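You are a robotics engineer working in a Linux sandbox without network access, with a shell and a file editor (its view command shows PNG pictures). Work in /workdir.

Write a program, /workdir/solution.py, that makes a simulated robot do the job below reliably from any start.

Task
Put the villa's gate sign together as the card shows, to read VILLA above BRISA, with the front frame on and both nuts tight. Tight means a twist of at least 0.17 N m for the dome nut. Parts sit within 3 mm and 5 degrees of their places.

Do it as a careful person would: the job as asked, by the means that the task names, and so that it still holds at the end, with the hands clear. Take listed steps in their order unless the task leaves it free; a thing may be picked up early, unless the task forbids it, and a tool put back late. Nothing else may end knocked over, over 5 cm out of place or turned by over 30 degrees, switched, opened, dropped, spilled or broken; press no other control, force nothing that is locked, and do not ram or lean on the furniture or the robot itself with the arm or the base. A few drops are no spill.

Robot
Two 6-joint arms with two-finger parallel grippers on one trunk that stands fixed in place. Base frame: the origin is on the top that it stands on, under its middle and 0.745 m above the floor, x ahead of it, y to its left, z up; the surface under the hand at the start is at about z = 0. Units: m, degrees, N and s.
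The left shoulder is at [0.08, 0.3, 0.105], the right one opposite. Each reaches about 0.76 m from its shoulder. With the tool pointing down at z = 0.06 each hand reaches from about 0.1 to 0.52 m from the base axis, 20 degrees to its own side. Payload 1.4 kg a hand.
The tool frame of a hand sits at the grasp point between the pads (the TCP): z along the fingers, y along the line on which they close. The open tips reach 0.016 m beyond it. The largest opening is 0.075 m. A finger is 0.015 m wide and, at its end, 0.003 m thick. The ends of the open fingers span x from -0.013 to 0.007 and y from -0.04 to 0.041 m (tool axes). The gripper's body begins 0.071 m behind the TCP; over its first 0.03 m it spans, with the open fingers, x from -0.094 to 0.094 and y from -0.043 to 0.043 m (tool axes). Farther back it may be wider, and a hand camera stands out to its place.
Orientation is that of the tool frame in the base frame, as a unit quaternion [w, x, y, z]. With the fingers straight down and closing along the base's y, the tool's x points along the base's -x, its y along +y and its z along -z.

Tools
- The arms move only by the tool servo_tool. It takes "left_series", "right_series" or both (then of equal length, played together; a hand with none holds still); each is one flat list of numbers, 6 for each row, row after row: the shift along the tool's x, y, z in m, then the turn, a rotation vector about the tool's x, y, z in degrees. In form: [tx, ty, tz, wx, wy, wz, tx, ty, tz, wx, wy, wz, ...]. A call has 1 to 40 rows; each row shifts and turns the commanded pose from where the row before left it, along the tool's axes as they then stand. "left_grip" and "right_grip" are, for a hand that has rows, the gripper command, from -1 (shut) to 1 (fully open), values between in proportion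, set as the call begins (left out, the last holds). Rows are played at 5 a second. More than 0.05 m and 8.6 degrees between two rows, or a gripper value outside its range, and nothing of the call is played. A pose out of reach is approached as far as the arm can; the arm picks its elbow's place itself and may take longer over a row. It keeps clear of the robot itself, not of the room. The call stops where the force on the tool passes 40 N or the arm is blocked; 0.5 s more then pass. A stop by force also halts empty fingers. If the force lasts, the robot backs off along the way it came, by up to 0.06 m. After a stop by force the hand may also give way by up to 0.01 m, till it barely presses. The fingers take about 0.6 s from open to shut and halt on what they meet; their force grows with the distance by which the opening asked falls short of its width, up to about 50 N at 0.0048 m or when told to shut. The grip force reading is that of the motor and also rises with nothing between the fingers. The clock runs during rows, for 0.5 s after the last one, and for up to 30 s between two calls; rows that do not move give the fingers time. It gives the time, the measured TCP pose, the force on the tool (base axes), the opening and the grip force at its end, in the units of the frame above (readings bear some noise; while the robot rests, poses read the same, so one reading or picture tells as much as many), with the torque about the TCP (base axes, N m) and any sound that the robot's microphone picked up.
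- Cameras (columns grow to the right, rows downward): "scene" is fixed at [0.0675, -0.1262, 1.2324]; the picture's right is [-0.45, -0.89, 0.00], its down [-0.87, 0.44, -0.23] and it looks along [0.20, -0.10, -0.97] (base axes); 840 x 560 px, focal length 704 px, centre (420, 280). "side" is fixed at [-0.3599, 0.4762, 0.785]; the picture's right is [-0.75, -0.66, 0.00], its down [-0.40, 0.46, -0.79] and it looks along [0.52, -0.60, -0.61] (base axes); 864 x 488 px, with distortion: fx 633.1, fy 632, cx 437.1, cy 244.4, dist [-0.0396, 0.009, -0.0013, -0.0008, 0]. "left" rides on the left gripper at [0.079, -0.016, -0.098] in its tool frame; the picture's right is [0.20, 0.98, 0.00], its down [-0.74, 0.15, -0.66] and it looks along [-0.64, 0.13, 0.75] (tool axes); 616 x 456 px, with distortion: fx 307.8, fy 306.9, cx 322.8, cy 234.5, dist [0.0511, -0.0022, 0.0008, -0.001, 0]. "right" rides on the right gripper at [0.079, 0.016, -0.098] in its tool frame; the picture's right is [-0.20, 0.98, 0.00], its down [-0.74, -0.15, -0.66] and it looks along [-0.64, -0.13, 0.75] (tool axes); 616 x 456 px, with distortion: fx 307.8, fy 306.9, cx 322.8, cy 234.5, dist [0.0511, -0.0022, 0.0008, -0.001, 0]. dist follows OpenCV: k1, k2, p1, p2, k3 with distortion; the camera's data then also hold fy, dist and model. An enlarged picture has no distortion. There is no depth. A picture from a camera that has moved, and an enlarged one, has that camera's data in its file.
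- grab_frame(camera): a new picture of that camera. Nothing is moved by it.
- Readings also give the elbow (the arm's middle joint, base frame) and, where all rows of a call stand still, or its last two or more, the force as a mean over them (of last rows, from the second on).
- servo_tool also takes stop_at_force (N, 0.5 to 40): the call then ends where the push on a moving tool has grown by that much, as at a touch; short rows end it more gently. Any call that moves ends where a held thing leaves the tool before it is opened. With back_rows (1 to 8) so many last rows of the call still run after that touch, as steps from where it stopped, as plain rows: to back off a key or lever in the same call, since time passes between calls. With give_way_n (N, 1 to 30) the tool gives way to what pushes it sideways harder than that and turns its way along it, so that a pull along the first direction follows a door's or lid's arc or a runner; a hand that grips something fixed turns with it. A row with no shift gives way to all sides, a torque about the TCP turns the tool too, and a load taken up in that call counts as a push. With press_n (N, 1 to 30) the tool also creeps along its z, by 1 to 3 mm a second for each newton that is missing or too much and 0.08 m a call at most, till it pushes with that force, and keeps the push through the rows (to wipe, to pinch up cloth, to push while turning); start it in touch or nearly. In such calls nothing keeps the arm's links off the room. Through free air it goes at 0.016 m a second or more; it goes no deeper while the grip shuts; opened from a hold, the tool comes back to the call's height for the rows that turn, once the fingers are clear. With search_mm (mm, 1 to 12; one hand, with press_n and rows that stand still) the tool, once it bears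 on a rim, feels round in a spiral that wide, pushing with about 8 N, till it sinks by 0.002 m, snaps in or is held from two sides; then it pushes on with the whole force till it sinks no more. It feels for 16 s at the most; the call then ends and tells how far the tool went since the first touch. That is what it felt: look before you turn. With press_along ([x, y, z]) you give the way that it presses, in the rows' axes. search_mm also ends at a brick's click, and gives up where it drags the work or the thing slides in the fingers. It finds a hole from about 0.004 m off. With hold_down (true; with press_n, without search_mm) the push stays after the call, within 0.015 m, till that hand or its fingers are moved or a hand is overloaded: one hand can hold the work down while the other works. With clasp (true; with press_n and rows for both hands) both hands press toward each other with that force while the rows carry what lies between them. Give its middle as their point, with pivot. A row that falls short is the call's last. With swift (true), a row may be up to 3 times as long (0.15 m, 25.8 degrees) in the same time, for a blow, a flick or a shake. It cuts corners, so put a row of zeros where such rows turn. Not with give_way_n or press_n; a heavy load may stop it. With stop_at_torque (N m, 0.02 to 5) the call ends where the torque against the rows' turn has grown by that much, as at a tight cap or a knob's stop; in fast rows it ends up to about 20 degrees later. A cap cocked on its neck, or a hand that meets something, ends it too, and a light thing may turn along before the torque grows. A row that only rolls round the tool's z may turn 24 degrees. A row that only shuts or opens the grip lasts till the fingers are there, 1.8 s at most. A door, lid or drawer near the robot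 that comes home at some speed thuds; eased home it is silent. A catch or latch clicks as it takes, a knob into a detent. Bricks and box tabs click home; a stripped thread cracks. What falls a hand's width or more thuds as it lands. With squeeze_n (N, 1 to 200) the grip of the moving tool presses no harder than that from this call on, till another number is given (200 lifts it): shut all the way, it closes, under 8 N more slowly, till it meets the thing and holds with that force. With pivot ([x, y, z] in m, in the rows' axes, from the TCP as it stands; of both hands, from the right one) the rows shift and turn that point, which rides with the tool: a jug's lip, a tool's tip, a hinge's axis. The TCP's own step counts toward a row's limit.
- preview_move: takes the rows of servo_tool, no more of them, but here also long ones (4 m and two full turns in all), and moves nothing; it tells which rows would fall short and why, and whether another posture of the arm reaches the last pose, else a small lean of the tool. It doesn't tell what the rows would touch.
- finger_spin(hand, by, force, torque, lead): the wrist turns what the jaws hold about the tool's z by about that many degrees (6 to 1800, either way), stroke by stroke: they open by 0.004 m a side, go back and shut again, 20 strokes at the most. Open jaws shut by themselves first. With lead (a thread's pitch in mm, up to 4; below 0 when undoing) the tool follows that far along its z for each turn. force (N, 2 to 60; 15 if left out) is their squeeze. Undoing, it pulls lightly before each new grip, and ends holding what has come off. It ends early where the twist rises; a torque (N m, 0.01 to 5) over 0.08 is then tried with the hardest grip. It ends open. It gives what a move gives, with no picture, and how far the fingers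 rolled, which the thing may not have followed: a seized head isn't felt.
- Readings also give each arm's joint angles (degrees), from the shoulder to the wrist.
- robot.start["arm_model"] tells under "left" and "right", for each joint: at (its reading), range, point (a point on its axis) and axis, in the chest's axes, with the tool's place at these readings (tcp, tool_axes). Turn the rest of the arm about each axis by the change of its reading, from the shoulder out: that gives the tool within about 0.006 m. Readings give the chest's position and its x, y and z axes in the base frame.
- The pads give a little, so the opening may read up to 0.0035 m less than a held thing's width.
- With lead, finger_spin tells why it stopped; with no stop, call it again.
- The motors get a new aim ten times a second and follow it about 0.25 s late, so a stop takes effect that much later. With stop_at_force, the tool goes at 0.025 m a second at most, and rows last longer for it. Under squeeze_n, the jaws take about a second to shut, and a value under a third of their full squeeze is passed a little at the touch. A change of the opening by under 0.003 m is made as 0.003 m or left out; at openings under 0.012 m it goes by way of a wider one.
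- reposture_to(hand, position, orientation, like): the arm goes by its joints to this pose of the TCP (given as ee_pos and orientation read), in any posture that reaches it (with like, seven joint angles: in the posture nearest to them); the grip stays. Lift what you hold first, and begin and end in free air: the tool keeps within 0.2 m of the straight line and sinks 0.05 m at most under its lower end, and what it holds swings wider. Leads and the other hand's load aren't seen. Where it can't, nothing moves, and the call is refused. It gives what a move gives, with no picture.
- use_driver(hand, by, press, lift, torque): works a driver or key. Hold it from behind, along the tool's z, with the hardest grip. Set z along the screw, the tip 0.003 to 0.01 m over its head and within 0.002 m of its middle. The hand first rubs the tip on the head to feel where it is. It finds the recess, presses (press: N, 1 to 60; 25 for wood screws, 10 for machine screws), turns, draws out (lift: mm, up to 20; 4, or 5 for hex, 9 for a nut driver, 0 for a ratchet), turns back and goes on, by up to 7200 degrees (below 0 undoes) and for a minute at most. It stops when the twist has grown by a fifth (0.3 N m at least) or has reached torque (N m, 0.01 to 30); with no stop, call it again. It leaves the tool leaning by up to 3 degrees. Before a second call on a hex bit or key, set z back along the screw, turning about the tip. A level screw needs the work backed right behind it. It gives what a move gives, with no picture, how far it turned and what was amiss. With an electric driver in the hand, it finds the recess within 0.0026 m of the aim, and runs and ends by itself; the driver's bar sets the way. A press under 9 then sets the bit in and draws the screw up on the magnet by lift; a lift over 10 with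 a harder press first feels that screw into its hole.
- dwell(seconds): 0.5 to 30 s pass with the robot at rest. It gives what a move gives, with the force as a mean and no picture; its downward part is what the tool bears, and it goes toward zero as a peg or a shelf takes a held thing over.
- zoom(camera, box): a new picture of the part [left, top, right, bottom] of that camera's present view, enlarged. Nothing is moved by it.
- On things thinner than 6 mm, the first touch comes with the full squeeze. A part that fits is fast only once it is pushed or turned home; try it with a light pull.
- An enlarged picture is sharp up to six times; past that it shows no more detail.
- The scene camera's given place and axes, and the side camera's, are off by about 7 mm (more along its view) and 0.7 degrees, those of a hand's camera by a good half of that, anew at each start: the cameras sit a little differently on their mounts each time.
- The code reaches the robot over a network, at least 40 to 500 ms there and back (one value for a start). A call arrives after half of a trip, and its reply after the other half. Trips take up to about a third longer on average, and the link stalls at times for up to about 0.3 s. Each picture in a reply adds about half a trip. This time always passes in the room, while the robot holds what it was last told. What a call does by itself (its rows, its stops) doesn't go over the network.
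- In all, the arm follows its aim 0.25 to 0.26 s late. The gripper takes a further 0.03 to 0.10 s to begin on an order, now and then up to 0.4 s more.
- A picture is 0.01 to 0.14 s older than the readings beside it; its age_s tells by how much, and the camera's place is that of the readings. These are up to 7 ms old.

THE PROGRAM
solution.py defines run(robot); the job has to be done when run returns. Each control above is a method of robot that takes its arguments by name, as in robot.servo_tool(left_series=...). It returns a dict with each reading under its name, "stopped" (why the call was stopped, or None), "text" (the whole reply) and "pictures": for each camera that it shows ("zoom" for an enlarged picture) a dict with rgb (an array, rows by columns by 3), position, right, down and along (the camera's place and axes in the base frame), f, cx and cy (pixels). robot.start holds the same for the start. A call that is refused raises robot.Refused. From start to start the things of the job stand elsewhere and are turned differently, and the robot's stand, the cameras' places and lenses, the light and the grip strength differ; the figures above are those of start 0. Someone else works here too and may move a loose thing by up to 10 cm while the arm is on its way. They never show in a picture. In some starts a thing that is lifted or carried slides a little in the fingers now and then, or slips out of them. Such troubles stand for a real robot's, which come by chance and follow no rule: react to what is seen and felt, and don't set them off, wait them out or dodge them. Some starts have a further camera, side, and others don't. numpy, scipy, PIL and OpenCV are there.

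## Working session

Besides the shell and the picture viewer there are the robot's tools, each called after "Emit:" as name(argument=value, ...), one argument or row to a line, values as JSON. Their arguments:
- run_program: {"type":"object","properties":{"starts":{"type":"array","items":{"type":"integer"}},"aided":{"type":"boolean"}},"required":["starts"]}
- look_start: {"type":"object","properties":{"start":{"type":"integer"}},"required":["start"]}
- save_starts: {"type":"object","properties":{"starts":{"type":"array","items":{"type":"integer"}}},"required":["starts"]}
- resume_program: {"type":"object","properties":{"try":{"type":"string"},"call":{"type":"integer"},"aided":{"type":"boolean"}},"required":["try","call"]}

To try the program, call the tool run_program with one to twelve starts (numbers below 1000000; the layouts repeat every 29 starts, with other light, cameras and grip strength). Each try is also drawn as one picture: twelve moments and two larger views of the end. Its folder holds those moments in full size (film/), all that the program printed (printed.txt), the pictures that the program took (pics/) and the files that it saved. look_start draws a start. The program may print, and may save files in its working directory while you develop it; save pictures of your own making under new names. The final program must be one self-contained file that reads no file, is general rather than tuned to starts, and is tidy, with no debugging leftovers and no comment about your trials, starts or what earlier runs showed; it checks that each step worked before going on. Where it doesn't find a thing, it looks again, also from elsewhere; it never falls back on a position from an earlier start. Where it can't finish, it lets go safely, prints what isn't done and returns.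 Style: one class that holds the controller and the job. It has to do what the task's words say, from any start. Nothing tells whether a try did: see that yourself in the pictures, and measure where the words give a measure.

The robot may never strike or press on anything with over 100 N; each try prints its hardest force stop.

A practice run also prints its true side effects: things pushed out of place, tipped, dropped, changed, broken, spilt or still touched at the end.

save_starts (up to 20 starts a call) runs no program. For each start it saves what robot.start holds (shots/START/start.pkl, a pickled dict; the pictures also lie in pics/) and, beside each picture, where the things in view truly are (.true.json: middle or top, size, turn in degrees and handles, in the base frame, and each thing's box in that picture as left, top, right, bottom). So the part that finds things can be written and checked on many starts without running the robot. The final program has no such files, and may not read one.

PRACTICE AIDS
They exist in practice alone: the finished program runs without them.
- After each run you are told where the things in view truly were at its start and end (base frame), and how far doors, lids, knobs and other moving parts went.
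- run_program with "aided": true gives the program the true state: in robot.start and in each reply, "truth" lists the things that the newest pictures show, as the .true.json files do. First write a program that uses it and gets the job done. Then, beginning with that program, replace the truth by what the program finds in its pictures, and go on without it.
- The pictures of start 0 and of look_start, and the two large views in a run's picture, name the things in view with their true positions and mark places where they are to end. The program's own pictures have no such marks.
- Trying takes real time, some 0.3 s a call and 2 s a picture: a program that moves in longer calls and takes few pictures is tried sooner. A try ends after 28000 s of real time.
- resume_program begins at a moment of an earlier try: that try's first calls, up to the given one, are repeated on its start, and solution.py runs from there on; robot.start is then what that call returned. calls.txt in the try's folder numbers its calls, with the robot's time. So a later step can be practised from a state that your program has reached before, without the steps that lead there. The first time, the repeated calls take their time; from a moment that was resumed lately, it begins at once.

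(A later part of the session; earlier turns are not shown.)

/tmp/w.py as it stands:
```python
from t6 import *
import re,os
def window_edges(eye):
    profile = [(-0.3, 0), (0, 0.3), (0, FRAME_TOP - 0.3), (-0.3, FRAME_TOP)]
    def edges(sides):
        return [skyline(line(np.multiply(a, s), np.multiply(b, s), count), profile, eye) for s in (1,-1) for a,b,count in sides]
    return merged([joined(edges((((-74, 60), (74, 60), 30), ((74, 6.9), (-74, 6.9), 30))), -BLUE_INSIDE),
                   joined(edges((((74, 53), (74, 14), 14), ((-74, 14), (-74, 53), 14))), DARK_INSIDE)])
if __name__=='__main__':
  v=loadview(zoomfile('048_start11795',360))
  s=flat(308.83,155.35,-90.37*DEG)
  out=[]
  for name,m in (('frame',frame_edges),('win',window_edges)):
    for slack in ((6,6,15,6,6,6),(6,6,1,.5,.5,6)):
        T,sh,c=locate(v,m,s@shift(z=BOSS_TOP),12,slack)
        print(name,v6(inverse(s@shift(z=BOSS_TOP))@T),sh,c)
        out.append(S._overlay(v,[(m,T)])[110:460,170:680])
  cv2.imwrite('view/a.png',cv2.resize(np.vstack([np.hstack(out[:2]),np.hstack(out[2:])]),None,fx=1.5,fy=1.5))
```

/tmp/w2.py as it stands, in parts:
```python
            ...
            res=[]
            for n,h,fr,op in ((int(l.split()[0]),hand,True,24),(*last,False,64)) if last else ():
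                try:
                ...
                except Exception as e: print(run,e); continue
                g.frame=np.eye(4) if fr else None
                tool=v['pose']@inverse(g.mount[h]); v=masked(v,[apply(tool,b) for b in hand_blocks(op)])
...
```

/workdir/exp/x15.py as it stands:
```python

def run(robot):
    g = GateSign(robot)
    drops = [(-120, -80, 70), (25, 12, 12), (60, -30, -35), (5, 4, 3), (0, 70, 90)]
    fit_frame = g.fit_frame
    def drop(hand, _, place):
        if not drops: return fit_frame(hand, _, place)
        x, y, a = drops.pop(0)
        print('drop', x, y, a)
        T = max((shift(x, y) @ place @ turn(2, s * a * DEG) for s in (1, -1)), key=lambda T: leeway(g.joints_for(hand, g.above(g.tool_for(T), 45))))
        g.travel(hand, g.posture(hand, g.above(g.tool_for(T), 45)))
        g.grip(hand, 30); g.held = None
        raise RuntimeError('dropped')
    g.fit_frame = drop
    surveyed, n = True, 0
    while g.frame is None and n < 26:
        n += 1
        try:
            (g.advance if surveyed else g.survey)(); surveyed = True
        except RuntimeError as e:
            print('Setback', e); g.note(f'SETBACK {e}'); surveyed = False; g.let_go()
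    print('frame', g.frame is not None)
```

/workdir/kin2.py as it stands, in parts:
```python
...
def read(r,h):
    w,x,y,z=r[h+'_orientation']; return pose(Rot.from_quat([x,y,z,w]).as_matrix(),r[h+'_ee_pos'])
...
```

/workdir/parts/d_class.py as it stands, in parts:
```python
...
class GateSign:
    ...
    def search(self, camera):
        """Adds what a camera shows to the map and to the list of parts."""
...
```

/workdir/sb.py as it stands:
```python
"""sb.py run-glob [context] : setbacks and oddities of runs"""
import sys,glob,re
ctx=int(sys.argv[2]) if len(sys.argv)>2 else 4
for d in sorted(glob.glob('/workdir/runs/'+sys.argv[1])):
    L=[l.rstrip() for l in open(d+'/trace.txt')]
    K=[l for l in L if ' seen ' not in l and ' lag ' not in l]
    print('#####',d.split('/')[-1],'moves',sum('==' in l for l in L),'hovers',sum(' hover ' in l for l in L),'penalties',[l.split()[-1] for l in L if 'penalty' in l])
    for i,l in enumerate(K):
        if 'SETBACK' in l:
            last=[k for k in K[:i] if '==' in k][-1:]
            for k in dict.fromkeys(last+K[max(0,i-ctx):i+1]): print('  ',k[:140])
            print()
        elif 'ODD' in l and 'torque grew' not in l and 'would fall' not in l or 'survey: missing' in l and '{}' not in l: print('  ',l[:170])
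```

```bash
cd /workdir; cat > /tmp/g.py <<'EOF'
import glob,re
for f in sorted(glob.glob('runs/03[5-9]*/trace.txt')+glob.glob('runs/04*/trace.txt')):
    L=open(f).read().splitlines()
    for i,l in enumerate(L[:-1]):
        if 'would fall short' in l and 'would fall short' not in L[i+1] and 'penalty' not in L[i+1] and '11759' not in f:
            k=0
            while 'would fall short' in L[i-k]: k+=1
            print(f[5:-10],k,int(L[i+1].split()[0])-int(l.split()[0]),L[i-k][:75],'|',l[40:110].split("'")[-1][:40],'|',L[i+1][:60])
EOF
python3 /tmp/g.py | cut -c1-220 | head -40; python3 sb.py '048_start11[68][03][13]' 14 | cut -c1-170 | head -120
```

```text
037_start23 1 2 514 882s routes left [30.  0. 90. 85. 90.  0.] worst 0 | row 16 (row 16: joint 4 at its end (1 is | 517 889s lag [-0.03 -0.06  1.71 -1.07 -0.42  0.28] was [-0.2
044_start26 5 1 1126 1513s routes right [-75.   0.  90.  83.  90.   0.] worst 2776 | row 2, 3, 4, 5, 6, 7, 8, 9, 10, 11, 12,  | 1132 1514s ODD {'right hand out of reach, approached as far 
046_start6072 6 2 35 58s routes left [142.  15.  72.  82.  90.   0.] worst 0 | row 31, 32, 33, 34, 35, 36, 37 (row 31:  | 43 69s ODD {'left hand out of reach, approached as far as th
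##### 048_start11603 moves 18 hovers 109 penalties ['10']
   101 153s == tile L at [ 528. -162.    0. -131.] right cost 2.0 grasp 58 0.4 to (0, 2)
   94 144s [53] sight sign moved [ 0.17 -0.48 -0.63  0.11 -0.1   0.01] 0.90 106
   94 144s hover 24: miss 1.53 [ 1.35  0.74 -0.19  0.03 -0.2  -0.12]
   96 146s [54] hold tile changed [-0.01  0.06  0.15  0.38 -0.32  0.18] 0.84 64
   96 146s [55] sight sign moved [-0.12 -0.47  0.21 -0.04  0.03  0.06] 0.90 111
   96 146s hover 12: miss 0.33 [ 0.33  0.04  0.38 -0.21 -0.04 -0.06]
   97 148s sunk to [ 0.83 -0.56 -0.89  0.11 -0.22 -0.07]
   101 153s [56] sight sign moved [-0.06  0.35  0.78 -0.27 -0.09 -0.1 ] 0.96 141
   101 153s [57] tile (0, 3) off [ 0.81 -0.53 -0.41 -0.62  0.09  0.13] 0.99 71
   101 153s tile (0, 4) off [ 0.43  0.49 -0.2  -0.02  0.17  0.12] 0.99 71
   101 153s routes right [ 17.  42.  59.  69.  84. -34.] worst 0
   102 153s routes right [ 17.  42.  59.  69.  84. -34.] worst 0
   105 160s [60] sight tile moved [-1.22  1.35  0.4  -0.06  0.49  0.12] 0.95 93
   107 162s [61] sight tile moved [0. 0. 0. 0. 0. 0.] 0.00 0
   107 162s SETBACK the tile is not where it was

   541 908s == nut None at [328.  32.   0.  -0.] right cost 0.1 grasp 25.5 0.0 to -1
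   609 996s [354] hold nut changed [ 0.02  0.22 -0.06  0.    0.   -0.  ] 0.73 30
   609 996s [355] sight sign moved [-0.1   0.45  0.25 -0.01  0.14 -0.35] 0.85 103
   609 996s hover 4: miss 2.58 [-1.04  2.36  2.44 -0.2  -0.23 -0.35]
   611 998s [356] hold nut changed [-0.   -0.1  -0.05  0.   -0.   -0.  ] 0.76 31
   611 998s [357] sight sign moved [-0.06 -0.18 -0.14 -0.1  -0.13  0.22] 0.81 100
   611 998s hover 4: miss 1.16 [ 0.78 -0.86 -1.36  0.13  0.21  0.11]
   613 1000s [358] hold nut changed [-0.03 -0.07 -0.04  0.    0.   -0.  ] 0.66 27
   613 1000s [359] sight sign moved [ 0.24  0.28 -0.31  0.03 -0.01  0.11] 0.80 98
   613 1000s hover 4: miss 0.82 [-0.51  0.64 -0.48 -0.11 -0.1   0.22]
   615 1002s [360] hold nut changed [-0.02 -0.02 -0.04  0.    0.   -0.  ] 0.66 27
   615 1002s [361] sight sign moved [ 0.12  0.    0.55 -0.    0.06 -0.22] 0.82 105
   615 1002s hover 4: miss 0.73 [ 0.53  0.5  -0.1   0.17  0.15 -0.15]
   616 1004s sunk to [ 0.31 -0.23 -4.13  0.17  0.15 -0.25]
   616 1004s drop -0.58
   616 1004s SETBACK the nut does not go onto its stud

##### 048_start11633 moves 18 hovers 97 penalties []
   80 160s == tile R at [ 143. -113.    0. -145.] left cost 1.3 grasp 58 0.0 to (1, 1)
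   71 144s hover 24: miss 1.01 [-0.14  1.   -0.4  -0.34 -0.44 -0.27]
   73 147s [37] hold tile changed [-0.01  0.02 -0.02  0.07  0.06  0.04] 0.93 71
   73 147s [38] sight sign moved [-0.14 -0.01  0.43  0.03 -0.07 -0.02] 0.88 94
   73 147s hover 12: miss 0.90 [-0.41  0.8  -0.8  -0.14  0.27  0.24]
   75 150s [39] hold tile changed [-0.02 -0.02  0.03 -0.04 -0.04 -0.02] 0.93 71
   75 150s [40] sight sign moved [-0.07  0.27  0.06  0.03 -0.07  0.03] 0.87 90
   75 150s hover 12: miss 0.18 [ 0.   -0.15  0.45  0.02 -0.27 -0.12]
   76 153s sunk to [-0.22  0.46  0.39  0.34  0.06 -0.28]
   80 160s [41] sight sign moved [-0.79  0.43 -0.15 -0.08  0.16  0.12] 0.87 157
   80 160s [42] tile (1, 0) off [ 0.82  0.63 -0.61 -0.1   0.04 -0.11] 0.92 66
   80 160s routes left [-83.  37.  67.  73.  93.  64.] worst 0
   81 160s routes left [-83.  37.  67.  73.  93.  64.] worst 0
   84 166s [44] sight tile moved [ 25.54  13.44 -74.1   22.15  52.77  20.42] 0.21 21
   84 166s SETBACK the tile is not where it was

   247 476s == tile A at [ 346. -153.    0.  -60.] right cost 1.0 grasp 58 0.0 to (1, 4)
   282 541s sunk to [-0.44 -0.16 -3.07 -0.07 -0.05 -0.42]
   284 544s [180] hold tile changed [ 0.06  0.01 -0.02  0.09 -0.27  0.01] 0.92 73
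   284 544s [181] sight sign moved [-0.16  0.04 -0.1   0.04  0.08  0.12] 0.88 185
   284 544s hover 12: miss 1.04 [ 0.25 -1.01 -1.07  0.23  0.24  0.16]
   286 547s [182] hold tile changed [ 0.01  0.03 -0.05  0.11 -0.21 -0.06] 0.92 73
   286 547s [183] sight sign moved [-0.02  0.   -0.19  0.05 -0.05  0.  ] 0.87 189
   286 547s hover 12: miss 1.62 [-1.6   0.25  0.38  0.21  0.16 -0.1 ]
   288 550s [184] hold tile changed [-0.05  0.02 -0.06  0.1   0.14 -0.05] 0.85 67
   288 550s [185] sight sign moved [-0.01  0.19  0.05 -0.13  0.04  0.1 ] 0.92 198
   288 550s hover 12: miss 1.17 [-0.75 -0.9  -1.08  0.26 -0.13  0.06]
   290 553s [186] hold tile changed [ 0.07 -0.04  0.1  -0.15 -0.06  0.08] 0.89 70
   290 553s [187] sight sign moved [-0.19 -0.22  0.24  0.    0.08 -0.12] 0.93 196
   290 553s hover 12: miss 0.37 [ 0.1  -0.33 -0.94 -0.21  0.18  0.04]
   291 557s sunk to [-0.07 -0.07 -7.85  0.36 -0.39 -0.07]
   291 557s SETBACK the tile does not go down into its row

##### 048_start11831 moves 22 hovers 69 penalties ['inf', 'inf']
   59 101s ODD {} stopped in row 8 (left hand): the held thing left the tool; the commanded pose is now the measured one
   48 76s == tile A at [316. 304.   0. -22.] left cost 1.1 grasp 58 0.0 to (1, 4)
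   45 71s routes right [ 5. 38. 64. 79. 90. 65.] worst 0
   48 76s [24] sight frame moved [ 0.1  -4.55 -0.17 -2.67  0.43  0.61] 0.68 156
   48 76s bearings right [1. 1. 1. 1.]
   48 76s [25] survey: missing {}
   48 76s routes right [-142.   15.   72.   82.   90.    0.] worst 0
   50 85s routes left [ -2.   5. 113.  62.  92.  19.] worst 0
   51 85s routes left [ -2.   5. 113.  62.  92.  19.] worst 0
   54 93s [27] sight tile moved [-0.02 -0.71 -0.34 -0.22  0.01 -0.07] 0.93 91
   56 95s [28] sight tile moved [-0.28  0.37  0.05  0.03  0.03  0.04] 0.91 89
   56 95s hover 15: miss 0.59 [-0.1  -0.58  0.87 -0.55  0.28 -0.01]
   57 98s sunk to [-0.42  0.09  0.17 -0.32  0.25 -0.01]
   58 99s gripped 56.8 force 49.9
   59 101s ODD {} stopped in row 8 (left hand): the held thing left the tool; the commanded pose is now the measured one
   59 101s SETBACK the left arm was stopped: stopped in row 8 (left hand): the held thing left the tool; the commanded pose is now the measured

   394 670s ODD {} stopped in row 8 (left hand): the held thing left the tool; the commanded pose is now the measured one
   379 638s == tile R at [198.  53.   0. -30.] left cost 1.0 grasp 58 0.0 to (1, 1)
   379 638s [223] sight tile moved [-0.15 -0.54 -0.11  0.4   1.04 -0.17] 0.98 96
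   379 638s routes right [-142.   15.   72.   82.   90.    0.] worst 0
   382 649s routes left [-57.  11. 105.  63.  93. -28.] worst 0
   383 649s routes left [-57.  11. 105.  63.  93. -28.] worst 0
   386 658s [225] sight tile moved [ 2.52 -1.38 -0.35 -0.36 -0.02  0.01] 0.95 93
   388 660s [226] sight tile moved [-0.08  0.36  0.02 -0.   -0.02 -0.01] 0.91 89
   388 660s hover 15: miss 0.18 [-0.11  0.06  0.44 -0.05 -0.23  0.07]
   389 663s sunk to [-0.45  0.7  -0.56 -0.08  0.13 -0.04]
   390 664s gripped 57.1 force 49.8
   392 667s [228] hold tile changed [-0.03  0.06  0.24  0.1   0.05  0.2 ] 0.91 71
   392 667s slot (1, 1) low -30.90 high -29.53
   392 667s routes left [-42.  10. 107.  64.  93.  48.] worst 0
   394 670s ODD {} stopped in row 8 (left hand): the held thing left the tool; the commanded pose is now the measured one
   394 670s SETBACK the left arm was stopped: stopped in row 8 (left hand): the held thing left the tool; the commanded pose is now the measure

   402 678s == tile R at [233.  94.   0. -39.] left cost 1.7 grasp 58 0.4 to (1, 1)
   424 717s hover 12: miss 0.18 [-0.05  0.15 -0.44  0.16  0.03  0.22]
   425 719s sunk to [-0.98  0.33 -7.3   0.16  0.03  0.22]
   427 722s [253] hold tile changed [-0.06  0.01  0.06  0.04  0.09  0.09] 0.86 66
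   427 722s [254] sight sign moved [ 0.02  0.   -0.02  0.   -0.11 -0.02] 0.88 257
   427 722s hover 12: miss 0.55 [-0.6  -0.22 -0.61 -0.32  0.14  0.06]
   428 724s sunk to [-0.87 -0.37 -7.5  -0.17  0.3  -0.11]
   430 726s [255] hold tile changed [ 0.22 -0.01 -0.1  -0.05 -0.33 -0.12] 0.88 68
   430 726s [256] sight sign moved [ 0.17 -0.11  0.28 -0.09  0.07 -0.  ] 0.86 257
   430 726s hover 12: miss 0.48 [-0.33  0.13  1.05  0.05 -0.18 -0.09]
   431 728s sunk to [-0.73  1.64 -7.04 -0.02 -0.42 -0.25]
   433 730s [257] hold tile changed [-0.08 -0.01 -0.02 -0.01  0.2   0.01] 0.83 64
   433 730s [258] sight sign moved [-0.12  0.57  0.78  0.21 -0.12 -0.  ] 0.88 257
   433 730s hover 12: miss 0.20 [ 0.12 -0.04  0.5   0.09  0.3  -0.04]
   434 733s sunk to [-0.43  0.43 -6.69  0.08  0.3  -0.2 ]
   434 733s SETBACK the tile does not go down into its row
```

```bash
cd /workdir; grep -n -A22 "^35 58s routes left \[142" runs/046_start6072/trace.txt | cut -c1-260; echo; sed -n '/^541 908s == nut/,/^616 .*SETBACK/p' runs/048_start11603/trace.txt | grep -E "sunk|drop|depth|gripped|==|hover" | cut -c1-150
```

```text
41:35 58s routes left [142.  15.  72.  82.  90.   0.] worst 0
42-36 58s ODD {'left hand would fall short': 'row 24, 25, 26, 27, 28, 29, 30, 31, 32, 33, 34, 35, 36, 37, 38 (row 24: joint 4 at its end'} None
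43-37 58s ODD {'left hand would fall short': 'row 24, 25, 26, 27, 28, 29, 30, 31, 32, 33, 34, 35, 36, 37, 38 (row 24: joint 4 at its end'} None
44-38 58s ODD {'left hand would fall short': 'row 24, 25, 26, 27, 28, 29, 30, 31, 32, 33, 34, 35, 36, 37, 38 (row 24: joint 4 at its end'} None
45-39 58s ODD {'left hand would fall short': 'row 27, 28, 30, 31, 32, 33, 34, 35, 36, 37 (row 27: joint 4 at its end (1 is at the should'} None
46-40 58s ODD {'left hand would fall short': 'row 25, 26, 27, 28, 29, 30, 31, 32, 33, 34, 35, 36, 37, 38 (row 25: joint 4 at its end (1 '} None
47-41 58s ODD {'left hand would fall short': 'row 31, 32, 33, 34, 35, 36, 37 (row 31: joint 4 at its end (1 is at the shoulder); short b'} None
48-43 69s ODD {'left hand out of reach, approached as far as the arm can': 'row 4 (row 4: joint 4 at its end (1 is at the shoulder); short by 0.009 m and 2.0 degrees)'} None
49-43 69s SETBACK the left arm was stopped: left hand out of reach, approached as far as the arm can
50-43 69s routes left [142.  15.  72.  82.  90.   0.] worst 0
51-45 74s lag [-0.57  0.98  0.86 -2.35  0.84 -0.5 ] was [-0.25  0.25  0.25 -0.25 -0.25 -0.25]
52-46 74s spots sign [(0.95, 300, 60), (0.68, 410, -225), (0.65, -80, 560), (0.51, 35, 30)]
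53-47 74s [22] seen sign None [301.96  61.32  -7.26   0.03   0.56 -89.48] share 0.98 214 letter 1.00 1.00
54-47 74s spots frame on rest [(0.6, 400, -216), (0.47, 304, 60), (0.3, 56, 36), (0.29, -80, 24)]
55-48 74s [23] seen frame on rest None [ 408.12 -226.3     3.04    0.76    0.53  -70.57] share 0.68 213 letter 1.00 1.00
56-48 74s spots tile [(0.77, 212, 360), (0.76, 242, -138), (0.76, 475, 98), (0.76, 182, 258)]
57-49 74s [24] seen tile I [212.51 360.83  -4.13  -0.1    0.41 -29.24] share 0.99 97 letter 0.96 0.74
58-50 74s [25] seen tile A [ 244.05 -139.11  -12.1    -0.2     0.25 -116.64] share 0.98 96 letter 0.89 0.58
59-51 74s [26] seen tile R [477.33  98.99 -11.36   0.41  -0.05 162.79] share 0.98 96 letter 0.92 0.23
60-52 74s [27] seen tile A [ 181.13  258.95   -4.71    0.04    0.22 -127.56] share 0.99 97 letter 0.88 0.57
61-53 74s [28] seen tile L [104.6   94.69  -5.6   -0.01   0.07 -84.92] share 1.00 98 letter 0.94 0.23
62-54 74s [29] seen tile L [ 192.5  -319.62  -11.5     0.21    0.24  -24.82] share 0.98 96 letter 0.94 0.24
63-55 74s [30] seen tile I [125.2   28.65  -7.46   0.07   0.02 146.86] share 0.99 97 letter 0.96 0.74

541 908s == nut None at [328.  32.   0.  -0.] right cost 0.1 grasp 25.5 0.0 to -1
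548 918s hover 15: miss 1.35 [ 0.84  1.06 -1.4  -0.1   0.07  0.08]
550 920s hover 15: miss 2.07 [ 0.76  1.92  0.39 -0.3  -0.1   0.19]
552 922s hover 15: miss 0.84 [-0.14 -0.83  0.48  0.17 -0.17  0.18]
553 924s sunk to [-0.04  0.29 -0.28  0.12 -0.28  0.07]
554 926s gripped 22.4 force 52.1
561 939s hover 16: miss 1.32 [ 1.3  -0.29  2.68 -0.15 -0.15 -0.06]
563 941s hover 4: miss 0.79 [ 0.79  0.01  0.67  0.07 -0.03  0.09]
564 943s sunk to [-0.02 -0.48 -5.75  0.48  0.07  0.1 ]
564 943s depth error 0.55
567 946s hover 4: miss 2.18 [ 0.37  2.15 -0.37 -0.09 -0.21 -0.02]
569 948s hover 4: miss 0.45 [-0.    0.45  0.2  -0.05  0.04 -0.17]
570 950s sunk to [-0.44 -0.54 -5.33 -0.01  0.16 -0.28]
570 950s drop -0.35
573 953s hover 4: miss 0.89 [ 0.08  0.89  0.65 -0.16 -0.16  0.18]
575 955s hover 4: miss 1.68 [ 1.   -1.35 -0.63  0.23  0.41 -0.01]
577 957s hover 4: miss 1.41 [-1.32 -0.49 -0.34  0.34 -0.24  0.05]
579 960s hover 4: miss 0.26 [ 0.26 -0.01 -0.03 -0.27  0.09 -0.09]
580 962s sunk to [ 0.64  0.03 -4.91 -0.12  0.15 -0.09]
580 962s drop -0.09
583 965s hover 4: miss 0.55 [ 0.48 -0.27 -1.12  0.02  0.08 -0.1 ]
585 967s hover 4: miss 0.61 [-0.61 -0.07 -0.58  0.23 -0.03 -0.02]
587 969s hover 4: miss 0.91 [-0.73  0.53  0.71 -0.06 -0.15  0.02]
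589 971s hover 4: miss 0.76 [ 0.7  -0.3   0.68 -0.04  0.13 -0.1 ]
591 973s hover 4: miss 0.56 [ 0.56 -0.05 -0.49  0.32 -0.01  0.28]
592 976s sunk to [-0.42 -0.04 -4.65  0.17 -0.07  0.02]
592 976s drop -0.19
595 979s hover 4: miss 0.26 [ 0.14  0.21  0.07 -0.1  -0.1   0.2 ]
596 981s sunk to [ 0.29 -0.47 -5.32 -0.23  0.21  0.19]
596 981s drop -0.80
599 984s hover 4: miss 0.57 [-0.34 -0.31 -1.43 -0.19  0.11  0.02]
601 986s hover 4: miss 1.57 [-0.45  1.5  -1.37 -0.03  0.18  0.04]
603 988s hover 4: miss 1.60 [-0.3  -1.57 -0.2   0.17 -0.28  0.06]
605 990s hover 4: miss 0.34 [-0.21 -0.27  0.74 -0.15  0.18 -0.27]
606 993s sunk to [ 0.46 -0.09 -4.59 -0.15  0.17 -0.16]
606 993s drop -0.38
609 996s hover 4: miss 2.58 [-1.04  2.36  2.44 -0.2  -0.23 -0.35]
611 998s hover 4: miss 1.16 [ 0.78 -0.86 -1.36  0.13  0.21  0.11]
613 1000s hover 4: miss 0.82 [-0.51  0.64 -0.48 -0.11 -0.1   0.22]
615 1002s hover 4: miss 0.73 [ 0.53  0.5  -0.1   0.17  0.15 -0.15]
616 1004s sunk to [ 0.31 -0.23 -4.13  0.17  0.15 -0.25]
616 1004s drop -0.58
```

```bash
cd /workdir; sed -n '/^247 476s == tile A/,/SETBACK/p' runs/048_start11633/trace.txt | grep -E "sunk|slot|gripped|==|hover" | cut -c1-150; grep -E "tile \(1, .\) off|slot \(1" runs/048_start11633/trace.txt | cut -c1-130;  echo; sed -n '/^402 678s == tile R/,/SETBACK/p' runs/048_start11831/trace.txt | grep -E "sunk|slot|gripped|==|hover" | cut -c1-150; grep -E "tile \(1, .\) off|slot \(1" runs/048_start11831/trace.txt | cut -c1-130
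```

```text
247 476s == tile A at [ 346. -153.    0.  -60.] right cost 1.0 grasp 58 0.0 to (1, 4)
253 488s hover 15: miss 0.81 [0.67 0.45 1.65 0.05 0.22 0.15]
254 491s sunk to [ 0.45  0.05 -0.45 -0.07  0.01  0.16]
255 493s gripped 57.0 force 55.7
257 496s slot (1, 4) low 62.50 high 61.20
262 504s hover 24: miss 0.66 [ 0.3   0.29  1.65  0.17 -0.04  0.5 ]
264 507s hover 12: miss 0.49 [-0.09 -0.48  0.34 -0.39 -0.28  0.02]
265 510s sunk to [-1.17 -0.89 -7.85 -0.07 -0.77 -0.31]
267 513s hover 12: miss 0.88 [-0.5  -0.52 -2.21  0.18  0.26  0.1 ]
269 516s hover 12: miss 0.62 [ 0.59  0.21 -0.45 -0.14 -0.05 -0.12]
270 519s sunk to [-0.44 -0.32 -3.38 -0.22 -0.13 -0.12]
272 523s hover 12: miss 0.65 [-0.64  0.05 -0.21 -0.22  0.31 -0.18]
274 526s hover 12: miss 0.59 [ 0.34  0.15  1.48  0.11 -0.27  0.11]
275 529s sunk to [-0.23  0.94 -6.75 -0.13 -0.19 -0.04]
277 532s hover 12: miss 1.33 [-0.65  1.16 -1.43  0.24 -0.11 -0.03]
279 535s hover 12: miss 1.22 [ 1.13 -0.42  2.   -0.04 -0.12  0.  ]
281 538s hover 12: miss 0.49 [ 0.49  0.1  -0.84 -0.23  0.12 -0.26]
282 541s sunk to [-0.44 -0.16 -3.07 -0.07 -0.05 -0.42]
284 544s hover 12: miss 1.04 [ 0.25 -1.01 -1.07  0.23  0.24  0.16]
286 547s hover 12: miss 1.62 [-1.6   0.25  0.38  0.21  0.16 -0.1 ]
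288 550s hover 12: miss 1.17 [-0.75 -0.9  -1.08  0.26 -0.13  0.06]
290 553s hover 12: miss 0.37 [ 0.1  -0.33 -0.94 -0.21  0.18  0.04]
291 557s sunk to [-0.07 -0.07 -7.85  0.36 -0.39 -0.07]
66 136s slot (1, 0) low -61.20 high 61.20
80 160s [42] tile (1, 0) off [ 0.82  0.63 -0.61 -0.1   0.04 -0.11] 0.92 66
112 216s slot (1, 1) low -30.08 high 61.20
124 240s [73] tile (1, 1) off [ 1.27  0.3  -0.05 -0.24  0.2   0.23] 0.96 69
124 240s tile (1, 0) off [ 0.77  0.66  0.07 -0.33  0.07 -0.08] 0.97 70
185 354s slot (1, 2) low 0.82 high 61.20
199 378s [123] tile (1, 2) off [ 0.61 -0.12  0.04 -0.13  0.05 -0.08] 0.97 70
199 378s tile (1, 0) off [ 0.78  0.64 -0.14  0.06 -0.09  0.04] 0.96 68
199 378s tile (1, 1) off [ 0.88  0.34 -0.19  0.28  0.04 -0.21] 1.00 72
209 396s slot (1, 3) low 30.61 high 61.20
225 425s [143] tile (1, 3) off [ 2.05 -0.26 -0.08 -0.08  0.14  0.1 ] 0.96 69
225 425s tile (1, 0) off [ 0.78  0.67 -0.1  -0.2   0.01  0.01] 1.00 3
225 425s tile (1, 1) off [ 0.86  0.29 -0.12 -0.11 -0.04 -0.14] 0.96 64
225 425s tile (1, 2) off [ 0.58 -0.13 -0.1  -0.2   0.08 -0.06] 0.97 70
257 496s slot (1, 4) low 62.50 high 61.20
320 612s slot (1, 4) low 62.50 high 61.20
332 635s [212] tile (1, 4) off [ 0.1   0.43 -0.42  0.36 -0.21 -0.22] 0.97 70
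332 635s tile (1, 0) off [ 0.04  0.63 -0.26  0.5  -0.38 -0.17] 0.86 62
332 635s tile (1, 1) off [ 0.49  0.21 -0.07  0.3  -0.37 -0.37] 0.96 69
332 635s tile (1, 2) off [ 0.29 -0.16 -0.16  0.32 -0.29 -0.38] 0.94 68
332 635s tile (1, 3) off [ 0.62 -0.12 -0.03 -0.01 -0.21 -0.25] 0.92 66

402 678s == tile R at [233.  94.   0. -39.] left cost 1.7 grasp 58 0.4 to (1, 1)
408 694s hover 15: miss 0.53 [ 0.67 -0.24  0.35  0.27  0.   -0.18]
409 697s sunk to [ 0.11  0.18 -0.41  0.23  0.16 -0.06]
410 699s gripped 56.8 force 49.9
412 701s slot (1, 1) low -30.90 high -29.53
417 708s hover 24: miss 1.07 [-1.05  0.08  0.23 -0.07  0.04  0.23]
419 710s hover 12: miss 0.69 [ 0.69 -0.13  1.64  0.43 -0.09 -0.09]
421 713s hover 12: miss 0.63 [-0.55  0.45 -0.77 -0.51  0.02 -0.19]
422 715s sunk to [-1.54  0.42 -7.45 -0.35  0.18 -0.2 ]
424 717s hover 12: miss 0.18 [-0.05  0.15 -0.44  0.16  0.03  0.22]
425 719s sunk to [-0.98  0.33 -7.3   0.16  0.03  0.22]
427 722s hover 12: miss 0.55 [-0.6  -0.22 -0.61 -0.32  0.14  0.06]
428 724s sunk to [-0.87 -0.37 -7.5  -0.17  0.3  -0.11]
430 726s hover 12: miss 0.48 [-0.33  0.13  1.05  0.05 -0.18 -0.09]
431 728s sunk to [-0.73  1.64 -7.04 -0.02 -0.42 -0.25]
433 730s hover 12: miss 0.20 [ 0.12 -0.04  0.5   0.09  0.3  -0.04]
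434 733s sunk to [-0.43  0.43 -6.69  0.08  0.3  -0.2 ]
89 141s slot (1, 4) low -61.20 high 61.20
105 162s [63] tile (1, 4) off [ 0.46  0.43 -0.51  0.    0.12  0.04] 0.97 70
161 248s slot (1, 0) low -61.20 high 31.36
173 267s [107] tile (1, 0) off [-0.18  0.25 -0.35 -0.26 -0.16 -0.05] 0.99 71
173 267s tile (1, 4) off [ 0.46  0.43  0.    0.   -0.    0.04] 0.00 0
201 319s slot (1, 3) low -31.08 high 31.36
215 340s [130] tile (1, 3) off [ 0.85 -0.14 -0.44 -0.17  0.07 -0.12] 0.99 71
215 340s tile (1, 4) off [ 0.73  0.38 -0.57 -0.09  0.13 -0.02] 0.96 69
215 340s tile (1, 0) off [-0.18  0.25 -0.   -0.    0.   -0.05] 0.00 0
227 357s slot (1, 2) low -31.08 high 1.30
239 376s [147] tile (1, 2) off [ 0.47  0.25 -0.26 -0.3   0.05 -0.34] 0.96 69
239 376s tile (1, 4) off [ 0.65  0.3  -0.24 -0.26  0.21 -0.13] 0.96 69
239 376s tile (1, 0) off [ 0.    0.38 -0.49 -0.33 -0.07  0.  ] 0.93 55
239 376s tile (1, 3) off [ 0.83 -0.22 -0.26 -0.37  0.14 -0.04] 0.97 70
392 667s slot (1, 1) low -30.90 high -29.53
412 701s slot (1, 1) low -30.90 high -29.53
460 778s slot (1, 1) low -30.90 high -29.53
472 796s [280] tile (1, 1) off [ 0.44  0.11 -0.17 -0.23  0.01  0.39] 0.96 69
472 796s tile (1, 4) off [ 0.75  0.28 -0.19 -0.25  0.17 -0.29] 0.96 69
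472 796s tile (1, 0) off [-0.25  0.24 -0.24 -0.04 -0.05 -0.2 ] 0.94 68
472 796s tile (1, 3) off [ 0.68 -0.23 -0.07 -0.44  0.15 -0.08] 0.92 66
472 796s tile (1, 2) off [ 0.54  0.63 -0.21 -0.09  0.12 -0.22] 0.97 70
```

```bash
cd /workdir; sed -n '24,41p' runs/046_start6072/trace.txt | cut -c1-200; sed -n '30,46p' runs/046_start6072/calls.txt | cut -c1-160; diff keep/v7* solution.py | head -40; grep -h " lag " runs/04[268]*/trace.txt | sed 's/.*lag \[//; s/\].*//' | awk '{m=0; for(i=1;i<=NF;i++){a=$i<0?-$i:$i; if(a>m)m=a}; b=int(m); c[b]++} END {for(k in c) print k,c[k]}' | sort -n
```

```text
21 16s upright 0.79 54 toppled 0.66 45 tilt 92 hole -0.07
21 16s [15] seen nut None [420.91 279.29  -0.01   0.    -0.     0.  ] share 0.79 54 letter 1.00 1.00
22 16s upright 0.85 58 toppled 0.66 61 tilt 170 hole 0.08
22 16s [16] seen nut None [530.31 164.95  -0.01  -0.    -0.     0.  ] share 0.85 58 letter 1.00 1.00
22 16s routes left [-69.  13.  99.  68.  90. -29.] worst 0
25 40s lag [-0.2   0.56  1.04 -1.09 -0.45 -0.18] was [-0.25  0.25  0.25 -0.25 -0.25 -0.25]
26 40s [17] sight tile moved [-6.9  33.28  1.14  2.14  4.26 -3.08] 0.99 97
26 40s routes left [ 17.  27.  80.  73.  90. -23.] worst 0
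28 47s lag [-0.21  0.58  0.    0.12 -0.31 -0.22] was [-0.25  0.25  0.25 -0.25 -0.25 -0.25]
29 47s [18] sight tile moved [10.94  6.93 -0.49  2.28 -4.66 -3.01] 0.96 94
29 47s routes left [-45.  29.  77.  74.  90.  15.] worst 0
31 53s lag [-0.6   0.41  0.03 -0.27 -0.67 -0.5 ] was [-0.25  0.25  0.25 -0.25 -0.25 -0.25]
32 53s [19] sight sign moved [26.13 -0.43 -0.46  4.8  -2.33 -2.97] 0.92 132
32 53s routes left [-19.  44.  54.  83.  90.  81.] worst 0
34 58s lag [-0.03  0.48  0.34  2.26  0.   -0.01] was [-0.25  0.25  0.25 -0.25 -0.25 -0.25]
35 58s [20] sight tile moved [ 14.71 -12.02   3.84   1.28  -5.14  -2.97] 0.94 92
35 58s bearings left [7. 9. 6. 6.]
35 58s routes left [142.  15.  72.  82.  90.   0.] worst 0
30 47.6 s preview_move
31 53.1 s servo_tool
32 53.5 s zoom
33 54.4 s preview_move
34 58.3 s servo_tool
35 58.6 s zoom
36 59.5 s preview_move
37 59.8 s preview_move
38 60.2 s preview_move
39 60.5 s preview_move
40 60.9 s preview_move
41 61.3 s preview_move
42 66.8 s servo_tool
43 68.6 s servo_tool
44 69.0 s preview_move
45 73.9 s servo_tool
46 74.3 s zoom
0 3481
1 269
2 20
3 9
4 1diff: keep/v7/solution.py: No such file or directory
```

```bash
cd /workdir; cat > /tmp/g.py <<'EOF'
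import glob,re
from collections import Counter
N=Counter(); Tl=[]
for f in sorted(glob.glob('runs/03[79]*/trace.txt')+glob.glob('runs/04[268]*/trace.txt')):
    txt=open(f).read()
    for blk in txt.split('== ')[1:]:
        d=re.findall(r'drop (-?[\d.]+)',blk)
        if d: N[len(d),float(d[-1])>1.4]+=1; 
        if len(d)>2: print(f[5:-10],d,re.findall(r'depth error (\S+)',blk))
        m=re.search(r'slot \((\d), (\d)\) low (\S+) high (\S+)',blk)
        if m and float(m[4])-float(m[3])<5:
            s=re.findall(r'sunk to \[(.*)\]',blk[m.end():].split('SETBACK')[0])
            Tl.append((int(m[2]),round(float(m[4])-float(m[3]),1),[round(float(x.split()[2]),1) for x in s]))
print(sorted(N.items())); print(Counter((i in(0,4),len(s)) for i,g,s in Tl)); print([t for t in Tl if len(t[2])>1]); print(sorted(t[1] for t in Tl))
EOF
python3 /tmp/g.py | cut -c1-1500
```

```text
048_start11603 ['-0.35', '-0.09', '-0.19', '-0.80', '-0.38', '-0.58'] ['0.55']
[((1, True), 53), ((2, True), 1), ((6, False), 1)]
Counter({(True, 1): 51, (False, 1): 7, (True, 2): 4, (False, 3): 3, (True, 5): 3, (True, 3): 2, (True, 0): 1, (False, 0): 1, (False, 5): 1})
[(2, 1.8, [-3.1, -8.0, -0.0]), (0, 1.9, [-6.8, -0.8]), (4, 2.2, [-2.1, 0.3]), (1, 1.3, [-7.9, -7.8, 0.5]), (4, 0.4, [-2.3, -2.9, -4.0, -2.5, 0.5]), (4, -0.6, [-1.9, -1.5, -0.8]), (4, 1.8, [-2.5, -2.0, 0.3]), (1, 1.2, [-6.8, -6.7, -0.9]), (0, -0.1, [-2.0, -2.1, -2.2, -2.2, 0.2]), (4, 1.7, [-2.4, 0.2]), (4, -1.3, [-7.8, -3.4, -6.8, -3.1, -7.8]), (4, -0.4, [-4.0, -0.1]), (1, 1.4, [-7.5, -7.3, -7.5, -7.0, -6.7])]
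[-1.3, -1.3, -0.6, -0.4, -0.1, 0.4, 0.9, 1.2, 1.2, 1.3, 1.4, 1.4, 1.4, 1.4, 1.4, 1.5, 1.5, 1.5, 1.6, 1.6, 1.7, 1.7, 1.8, 1.8, 1.8, 1.8, 1.8, 1.8, 1.8, 1.9, 1.9, 1.9, 1.9, 1.9, 1.9, 2.0, 2.0, 2.0, 2.1, 2.1, 2.1, 2.1, 2.1, 2.1, 2.1, 2.1, 2.1, 2.2, 2.2, 2.2, 2.2, 2.2, 2.2, 2.2, 2.2, 2.3, 2.3, 2.3, 2.3, 2.3, 2.3, 2.3, 2.3, 2.4, 2.4, 2.4, 2.5, 2.6, 2.6, 2.7, 2.7, 2.7, 2.7]
```

```bash
cd /workdir; d=runs/048_start11603; sed -n '/^541 908s == nut/,/^616 .*SETBACK/p' $d/trace.txt | grep -E "hold nut|sight" | cut -c1-110 | head -16; python3 - <<'EOF'
import cv2,numpy as np
ims=[cv2.imread(f'/workdir/runs/048_start11603/n{n:04d}.jpg') for n in (322,323,360,361)]
cv2.imwrite('/workdir/view/a.png',np.vstack([np.hstack([cv2.resize(i[100:330,190:470],None,fx=2.4,fy=2.4) for i in ims[k:k+2]]) for k in (0,2)]))
EOF
```

```text
546 914s [310] sight nut moved [ 0.29  2.29  0.14  0.   -0.    0.  ] 0.74 50
548 918s [311] sight nut moved [-1.19 -0.21  0.23 -0.   -0.    0.  ] 0.76 52
550 920s [312] sight nut moved [ 0.11 -0.19  0.17 -0.   -0.    0.  ] 0.74 50
552 922s [313] sight nut moved [ 0.    0.37  0.2  -0.   -0.   -0.  ] 0.81 55
556 928s [315] hold nut changed [-0.01  0.06  0.15 -0.   -0.    0.  ] 0.77 30
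559 936s [316] hold nut changed [ 0.19 -0.1   0.03 -0.   -0.   -0.  ] 0.66 25
559 936s [317] sight sign moved [-0.45  1.37 -0.3  -0.18  0.03 -0.05] 0.93 135
561 939s [318] hold nut changed [ 0.06 -0.01  0.02 -0.   -0.   -0.  ] 0.65 24
561 939s [319] sight sign moved [ 0.38 -0.46  0.1  -0.2  -0.07  0.05] 0.90 117
563 941s [320] hold nut changed [-0.07 -0.1   0.02 -0.   -0.   -0.  ] 0.66 25
563 941s [321] sight sign moved [-0.04  0.    0.21  0.01 -0.07  0.04] 0.93 106
567 946s [322] hold nut changed [-0.47  1.33 -0.08  0.    0.   -0.  ] 0.68 27
567 946s [323] sight sign moved [-0.12  0.17 -0.29  0.06  0.08 -0.  ] 0.92 118
569 948s [324] hold nut changed [-0.05  0.05 -0.07  0.    0.   -0.  ] 0.74 29
569 948s [325] sight sign moved [-0.07 -0.21  0.12  0.01  0.05 -0.01] 0.92 116
573 953s [326] hold nut changed [-0.34  0.05 -0.07  0.    0.   -0.  ] 0.70 28
```

View /workdir/view/a.png

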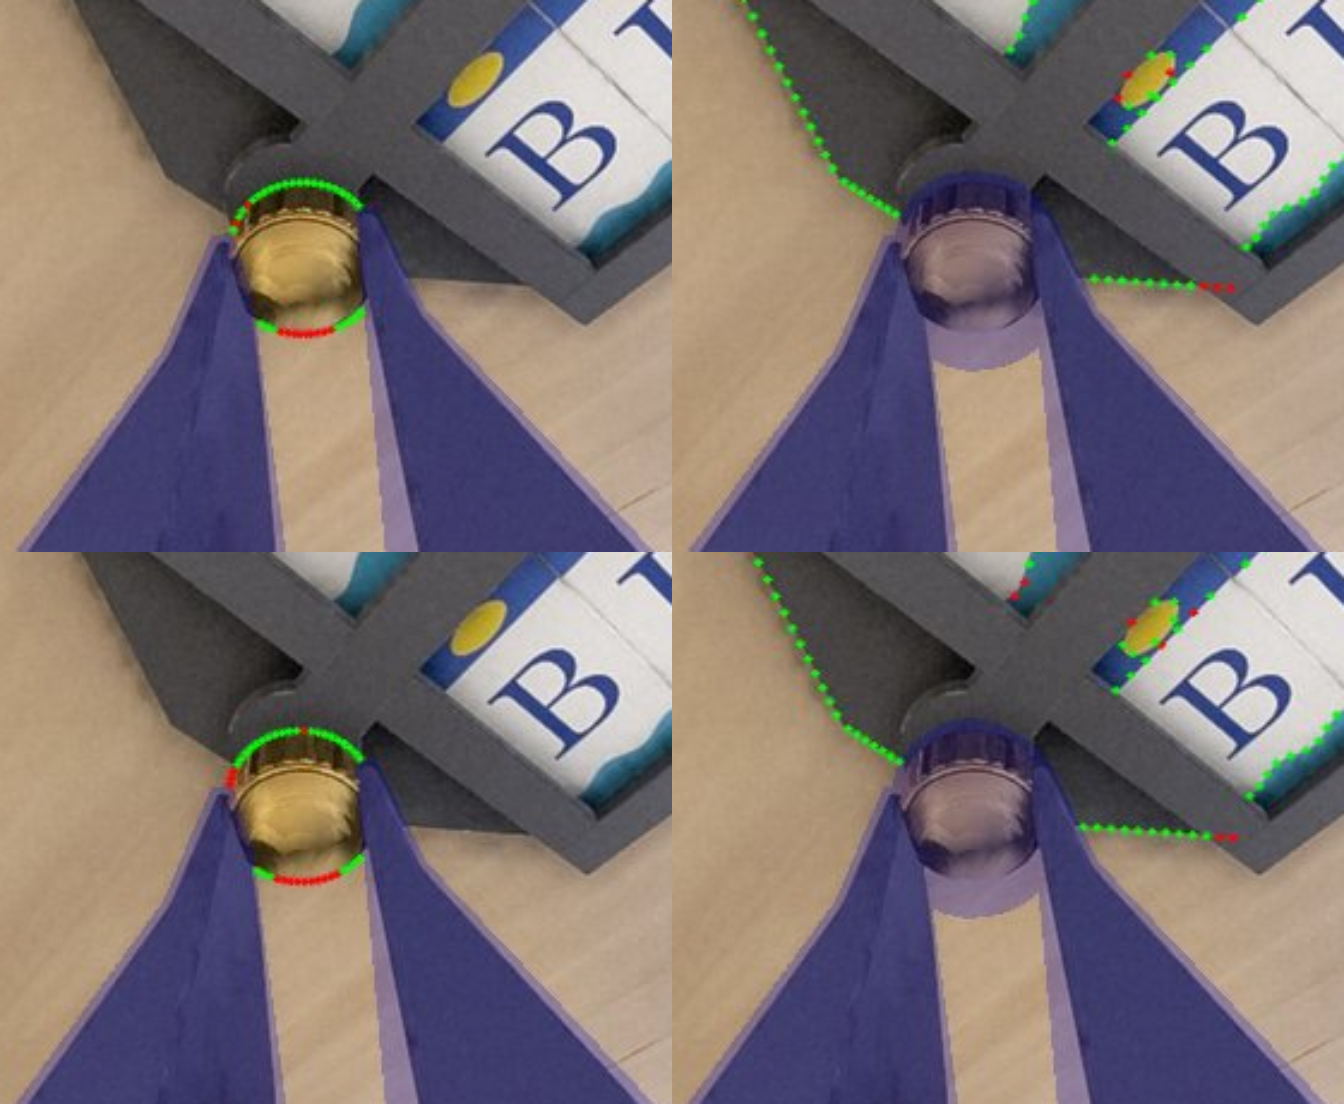

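```bash
cd /workdir; export PYTHONPATH=.:/tmp:$PYTHONPATH; sed -e 's/g.frame=np.eye(4) if fr else None/g.frame=None/' -e 's/,(\*last,False,64))/,)/' /tmp/w2.py > /tmp/w3.py; timeout 550 python3 /tmp/w3.py 2>&1 | cut -c1-200 | head -45; grep -n "self.frame\b" parts/*.py exp/x15.py | cut -c1-170; cat ed.py
```

```text
042_start24 sign 0.73 [-0.05 -0.17  0.45 -0.18  0.18 -0.23] 0.90 120
042_start25 sign 0.83 [-0.21  0.81 -0.12  0.11  0.15 -0.05] 0.88 143
042_start26 sign 0.73 [ 0.57  0.41  0.25 -0.12 -0.24 -0.04] 0.90 125
042_start29 sign 0.81 [ 0.09  0.99 -0.51  0.28  0.09 -0.04] 0.95 142
042_start30 sign 0.75 [ 1.18  0.01  0.55 -0.29  0.22 -0.18] 0.94 117
042_start38 sign 0.75 [ 1.05 -0.09  0.46 -0.   -0.11  0.09] 0.90 128
042_start42 sign 0.68 [ 0.63  0.37  0.34 -0.17  0.37 -0.17] 0.95 123
042_start48 sign 0.72 [ 0.23 -0.08  0.45 -0.35  0.14 -0.15] 0.85 120
046_start1031 sign 0.75 [ 0.49  0.37  0.35  0.06 -0.08 -0.01] 0.94 133
046_start2032 sign 0.74 [ 0.85 -0.04  0.24 -0.12  0.31 -0.06] 0.89 112
046_start3036 sign 0.71 [ 0.47 -0.08  0.31 -0.05 -0.12 -0.2 ] 0.84 116
046_start4040 sign 0.69 [ 1.11 -0.07  0.58 -0.27  0.17  0.09] 0.92 116
046_start5055 sign 0.73 [ 0.72  0.06  0.27 -0.13  0.17 -0.01] 0.83 124
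046_start6072 sign 0.73 [ 0.38 -0.02  0.58 -0.24  0.11 -0.04] 0.87 114
046_start7074 sign 0.72 [ 0.65 -0.56  0.39 -0.02  0.03  0.11] 0.84 123
046_start8075 sign 0.62 [-0.69  1.62 -4.09  3.85  0.57 -0.26] 0.94 123
048_start11603 sign 0.46 [-1.6   1.   -5.06  5.36  0.31 -0.16] 0.95 126
048_start11633 sign 0.55 [-1.6   0.86 -5.07  5.06  0.97 -0.18] 0.90 116
048_start11663 sign 0.73 [ 0.85  0.25  0.3  -0.12  0.44  0.06] 0.93 122
048_start11693 sign 0.58 [-0.03  0.77 -5.07  5.45  0.2  -0.  ] 0.90 127
048_start11723 sign 0.54 [-0.86  1.05 -4.81  4.65  0.36 -0.2 ] 0.86 125
048_start11795 sign 0.81 [-0.27  0.19 -0.19  0.16  0.06 -0.34] 0.94 131
048_start11831 sign 0.74 [ 0.67  0.52  0.25 -0.17  0.39  0.05] 0.91 112
037_start13 sign 0.74 [ 0.54  1.05  0.45 -0.35  0.16 -0.05] 0.95 119
037_start14 sign 0.75 [ 0.93  0.41  0.63 -0.18  0.02 -0.34] 0.92 120
037_start20 sign 0.71 [ 0.19 -0.05  0.13 -0.44 -0.09 -0.16] 0.74 106
037_start23 sign 0.72 [-0.2  -0.27  0.48 -0.16  0.1   0.13] 0.83 118
037_start6 sign 0.77 [-0.97 -0.34 -0.13  0.11  0.26 -0.21] 0.69 108
037_start7 sign 0.84 [-0.05  0.04  0.08 -0.17 -0.17 -0.01] 0.83 130
039_start17 sign 0.53 [-1.74  0.91 -4.69  5.33  1.08  0.01] 0.91 117
039_start21 sign 0.78 [-0.95  0.38 -0.7   0.25 -0.14 -0.46] 0.87 122
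039_start22 sign 0.73 [ 0.18  0.43  0.28 -0.01 -0.37 -0.23] 0.91 125
039_start23 sign 0.76 [ 1.    0.61  0.17 -0.1   0.6  -0.17] 0.97 118
039_start28 sign 0.73 [ 0.67 -0.32  0.29 -0.17  0.43  0.02] 0.89 113
parts/d_class.py:36:        self.tiles, self.frame, self.nuts = {}, None, {}
parts/d_class.py:352:        wanted.update(sign=not self.sign_found, frame=self.frame is None, nut=2 - len(self.nuts))
parts/d_class.py:473:            for shape in FRAME_SHAPES if self.frame is not None else []:
parts/d_class.py:513:        edges = [sign_edges(eye, self.frame is not None)]
parts/d_class.py:836:        self.frame = place
parts/d_class.py:842:            self.frame = None
parts/d_class.py:978:        if self.frame is None:
parts/d_class.py:1073:        return ([f"{10 - tiles} tiles"] * (tiles < 10) + ["the frame"] * (self.frame is None)
parts/d_class.py:1089:            mounted = len(self.tiles) + (self.frame is not None) + len(self.nuts) + sum(self.nuts.values())
A,B,C,D=['/workdir/parts/'+f for f in ('a_geom.py','b_vision.py','c_grasp.py','d_class.py')]
def sub(path, old, new):
    s=open(path).read(); assert s.count(old)==1, (path, s.count(old), old[:70]); open(path,'w').write(s.replace(old,new))
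def between(path, a, b, new):
    s=open(path).read(); assert s.count(a)==1,(a,s.count(a)); i=s.index(a); j=s.index(b,i) if b else len(s); open(path,'w').write(s[:i]+new+s[j:])
```

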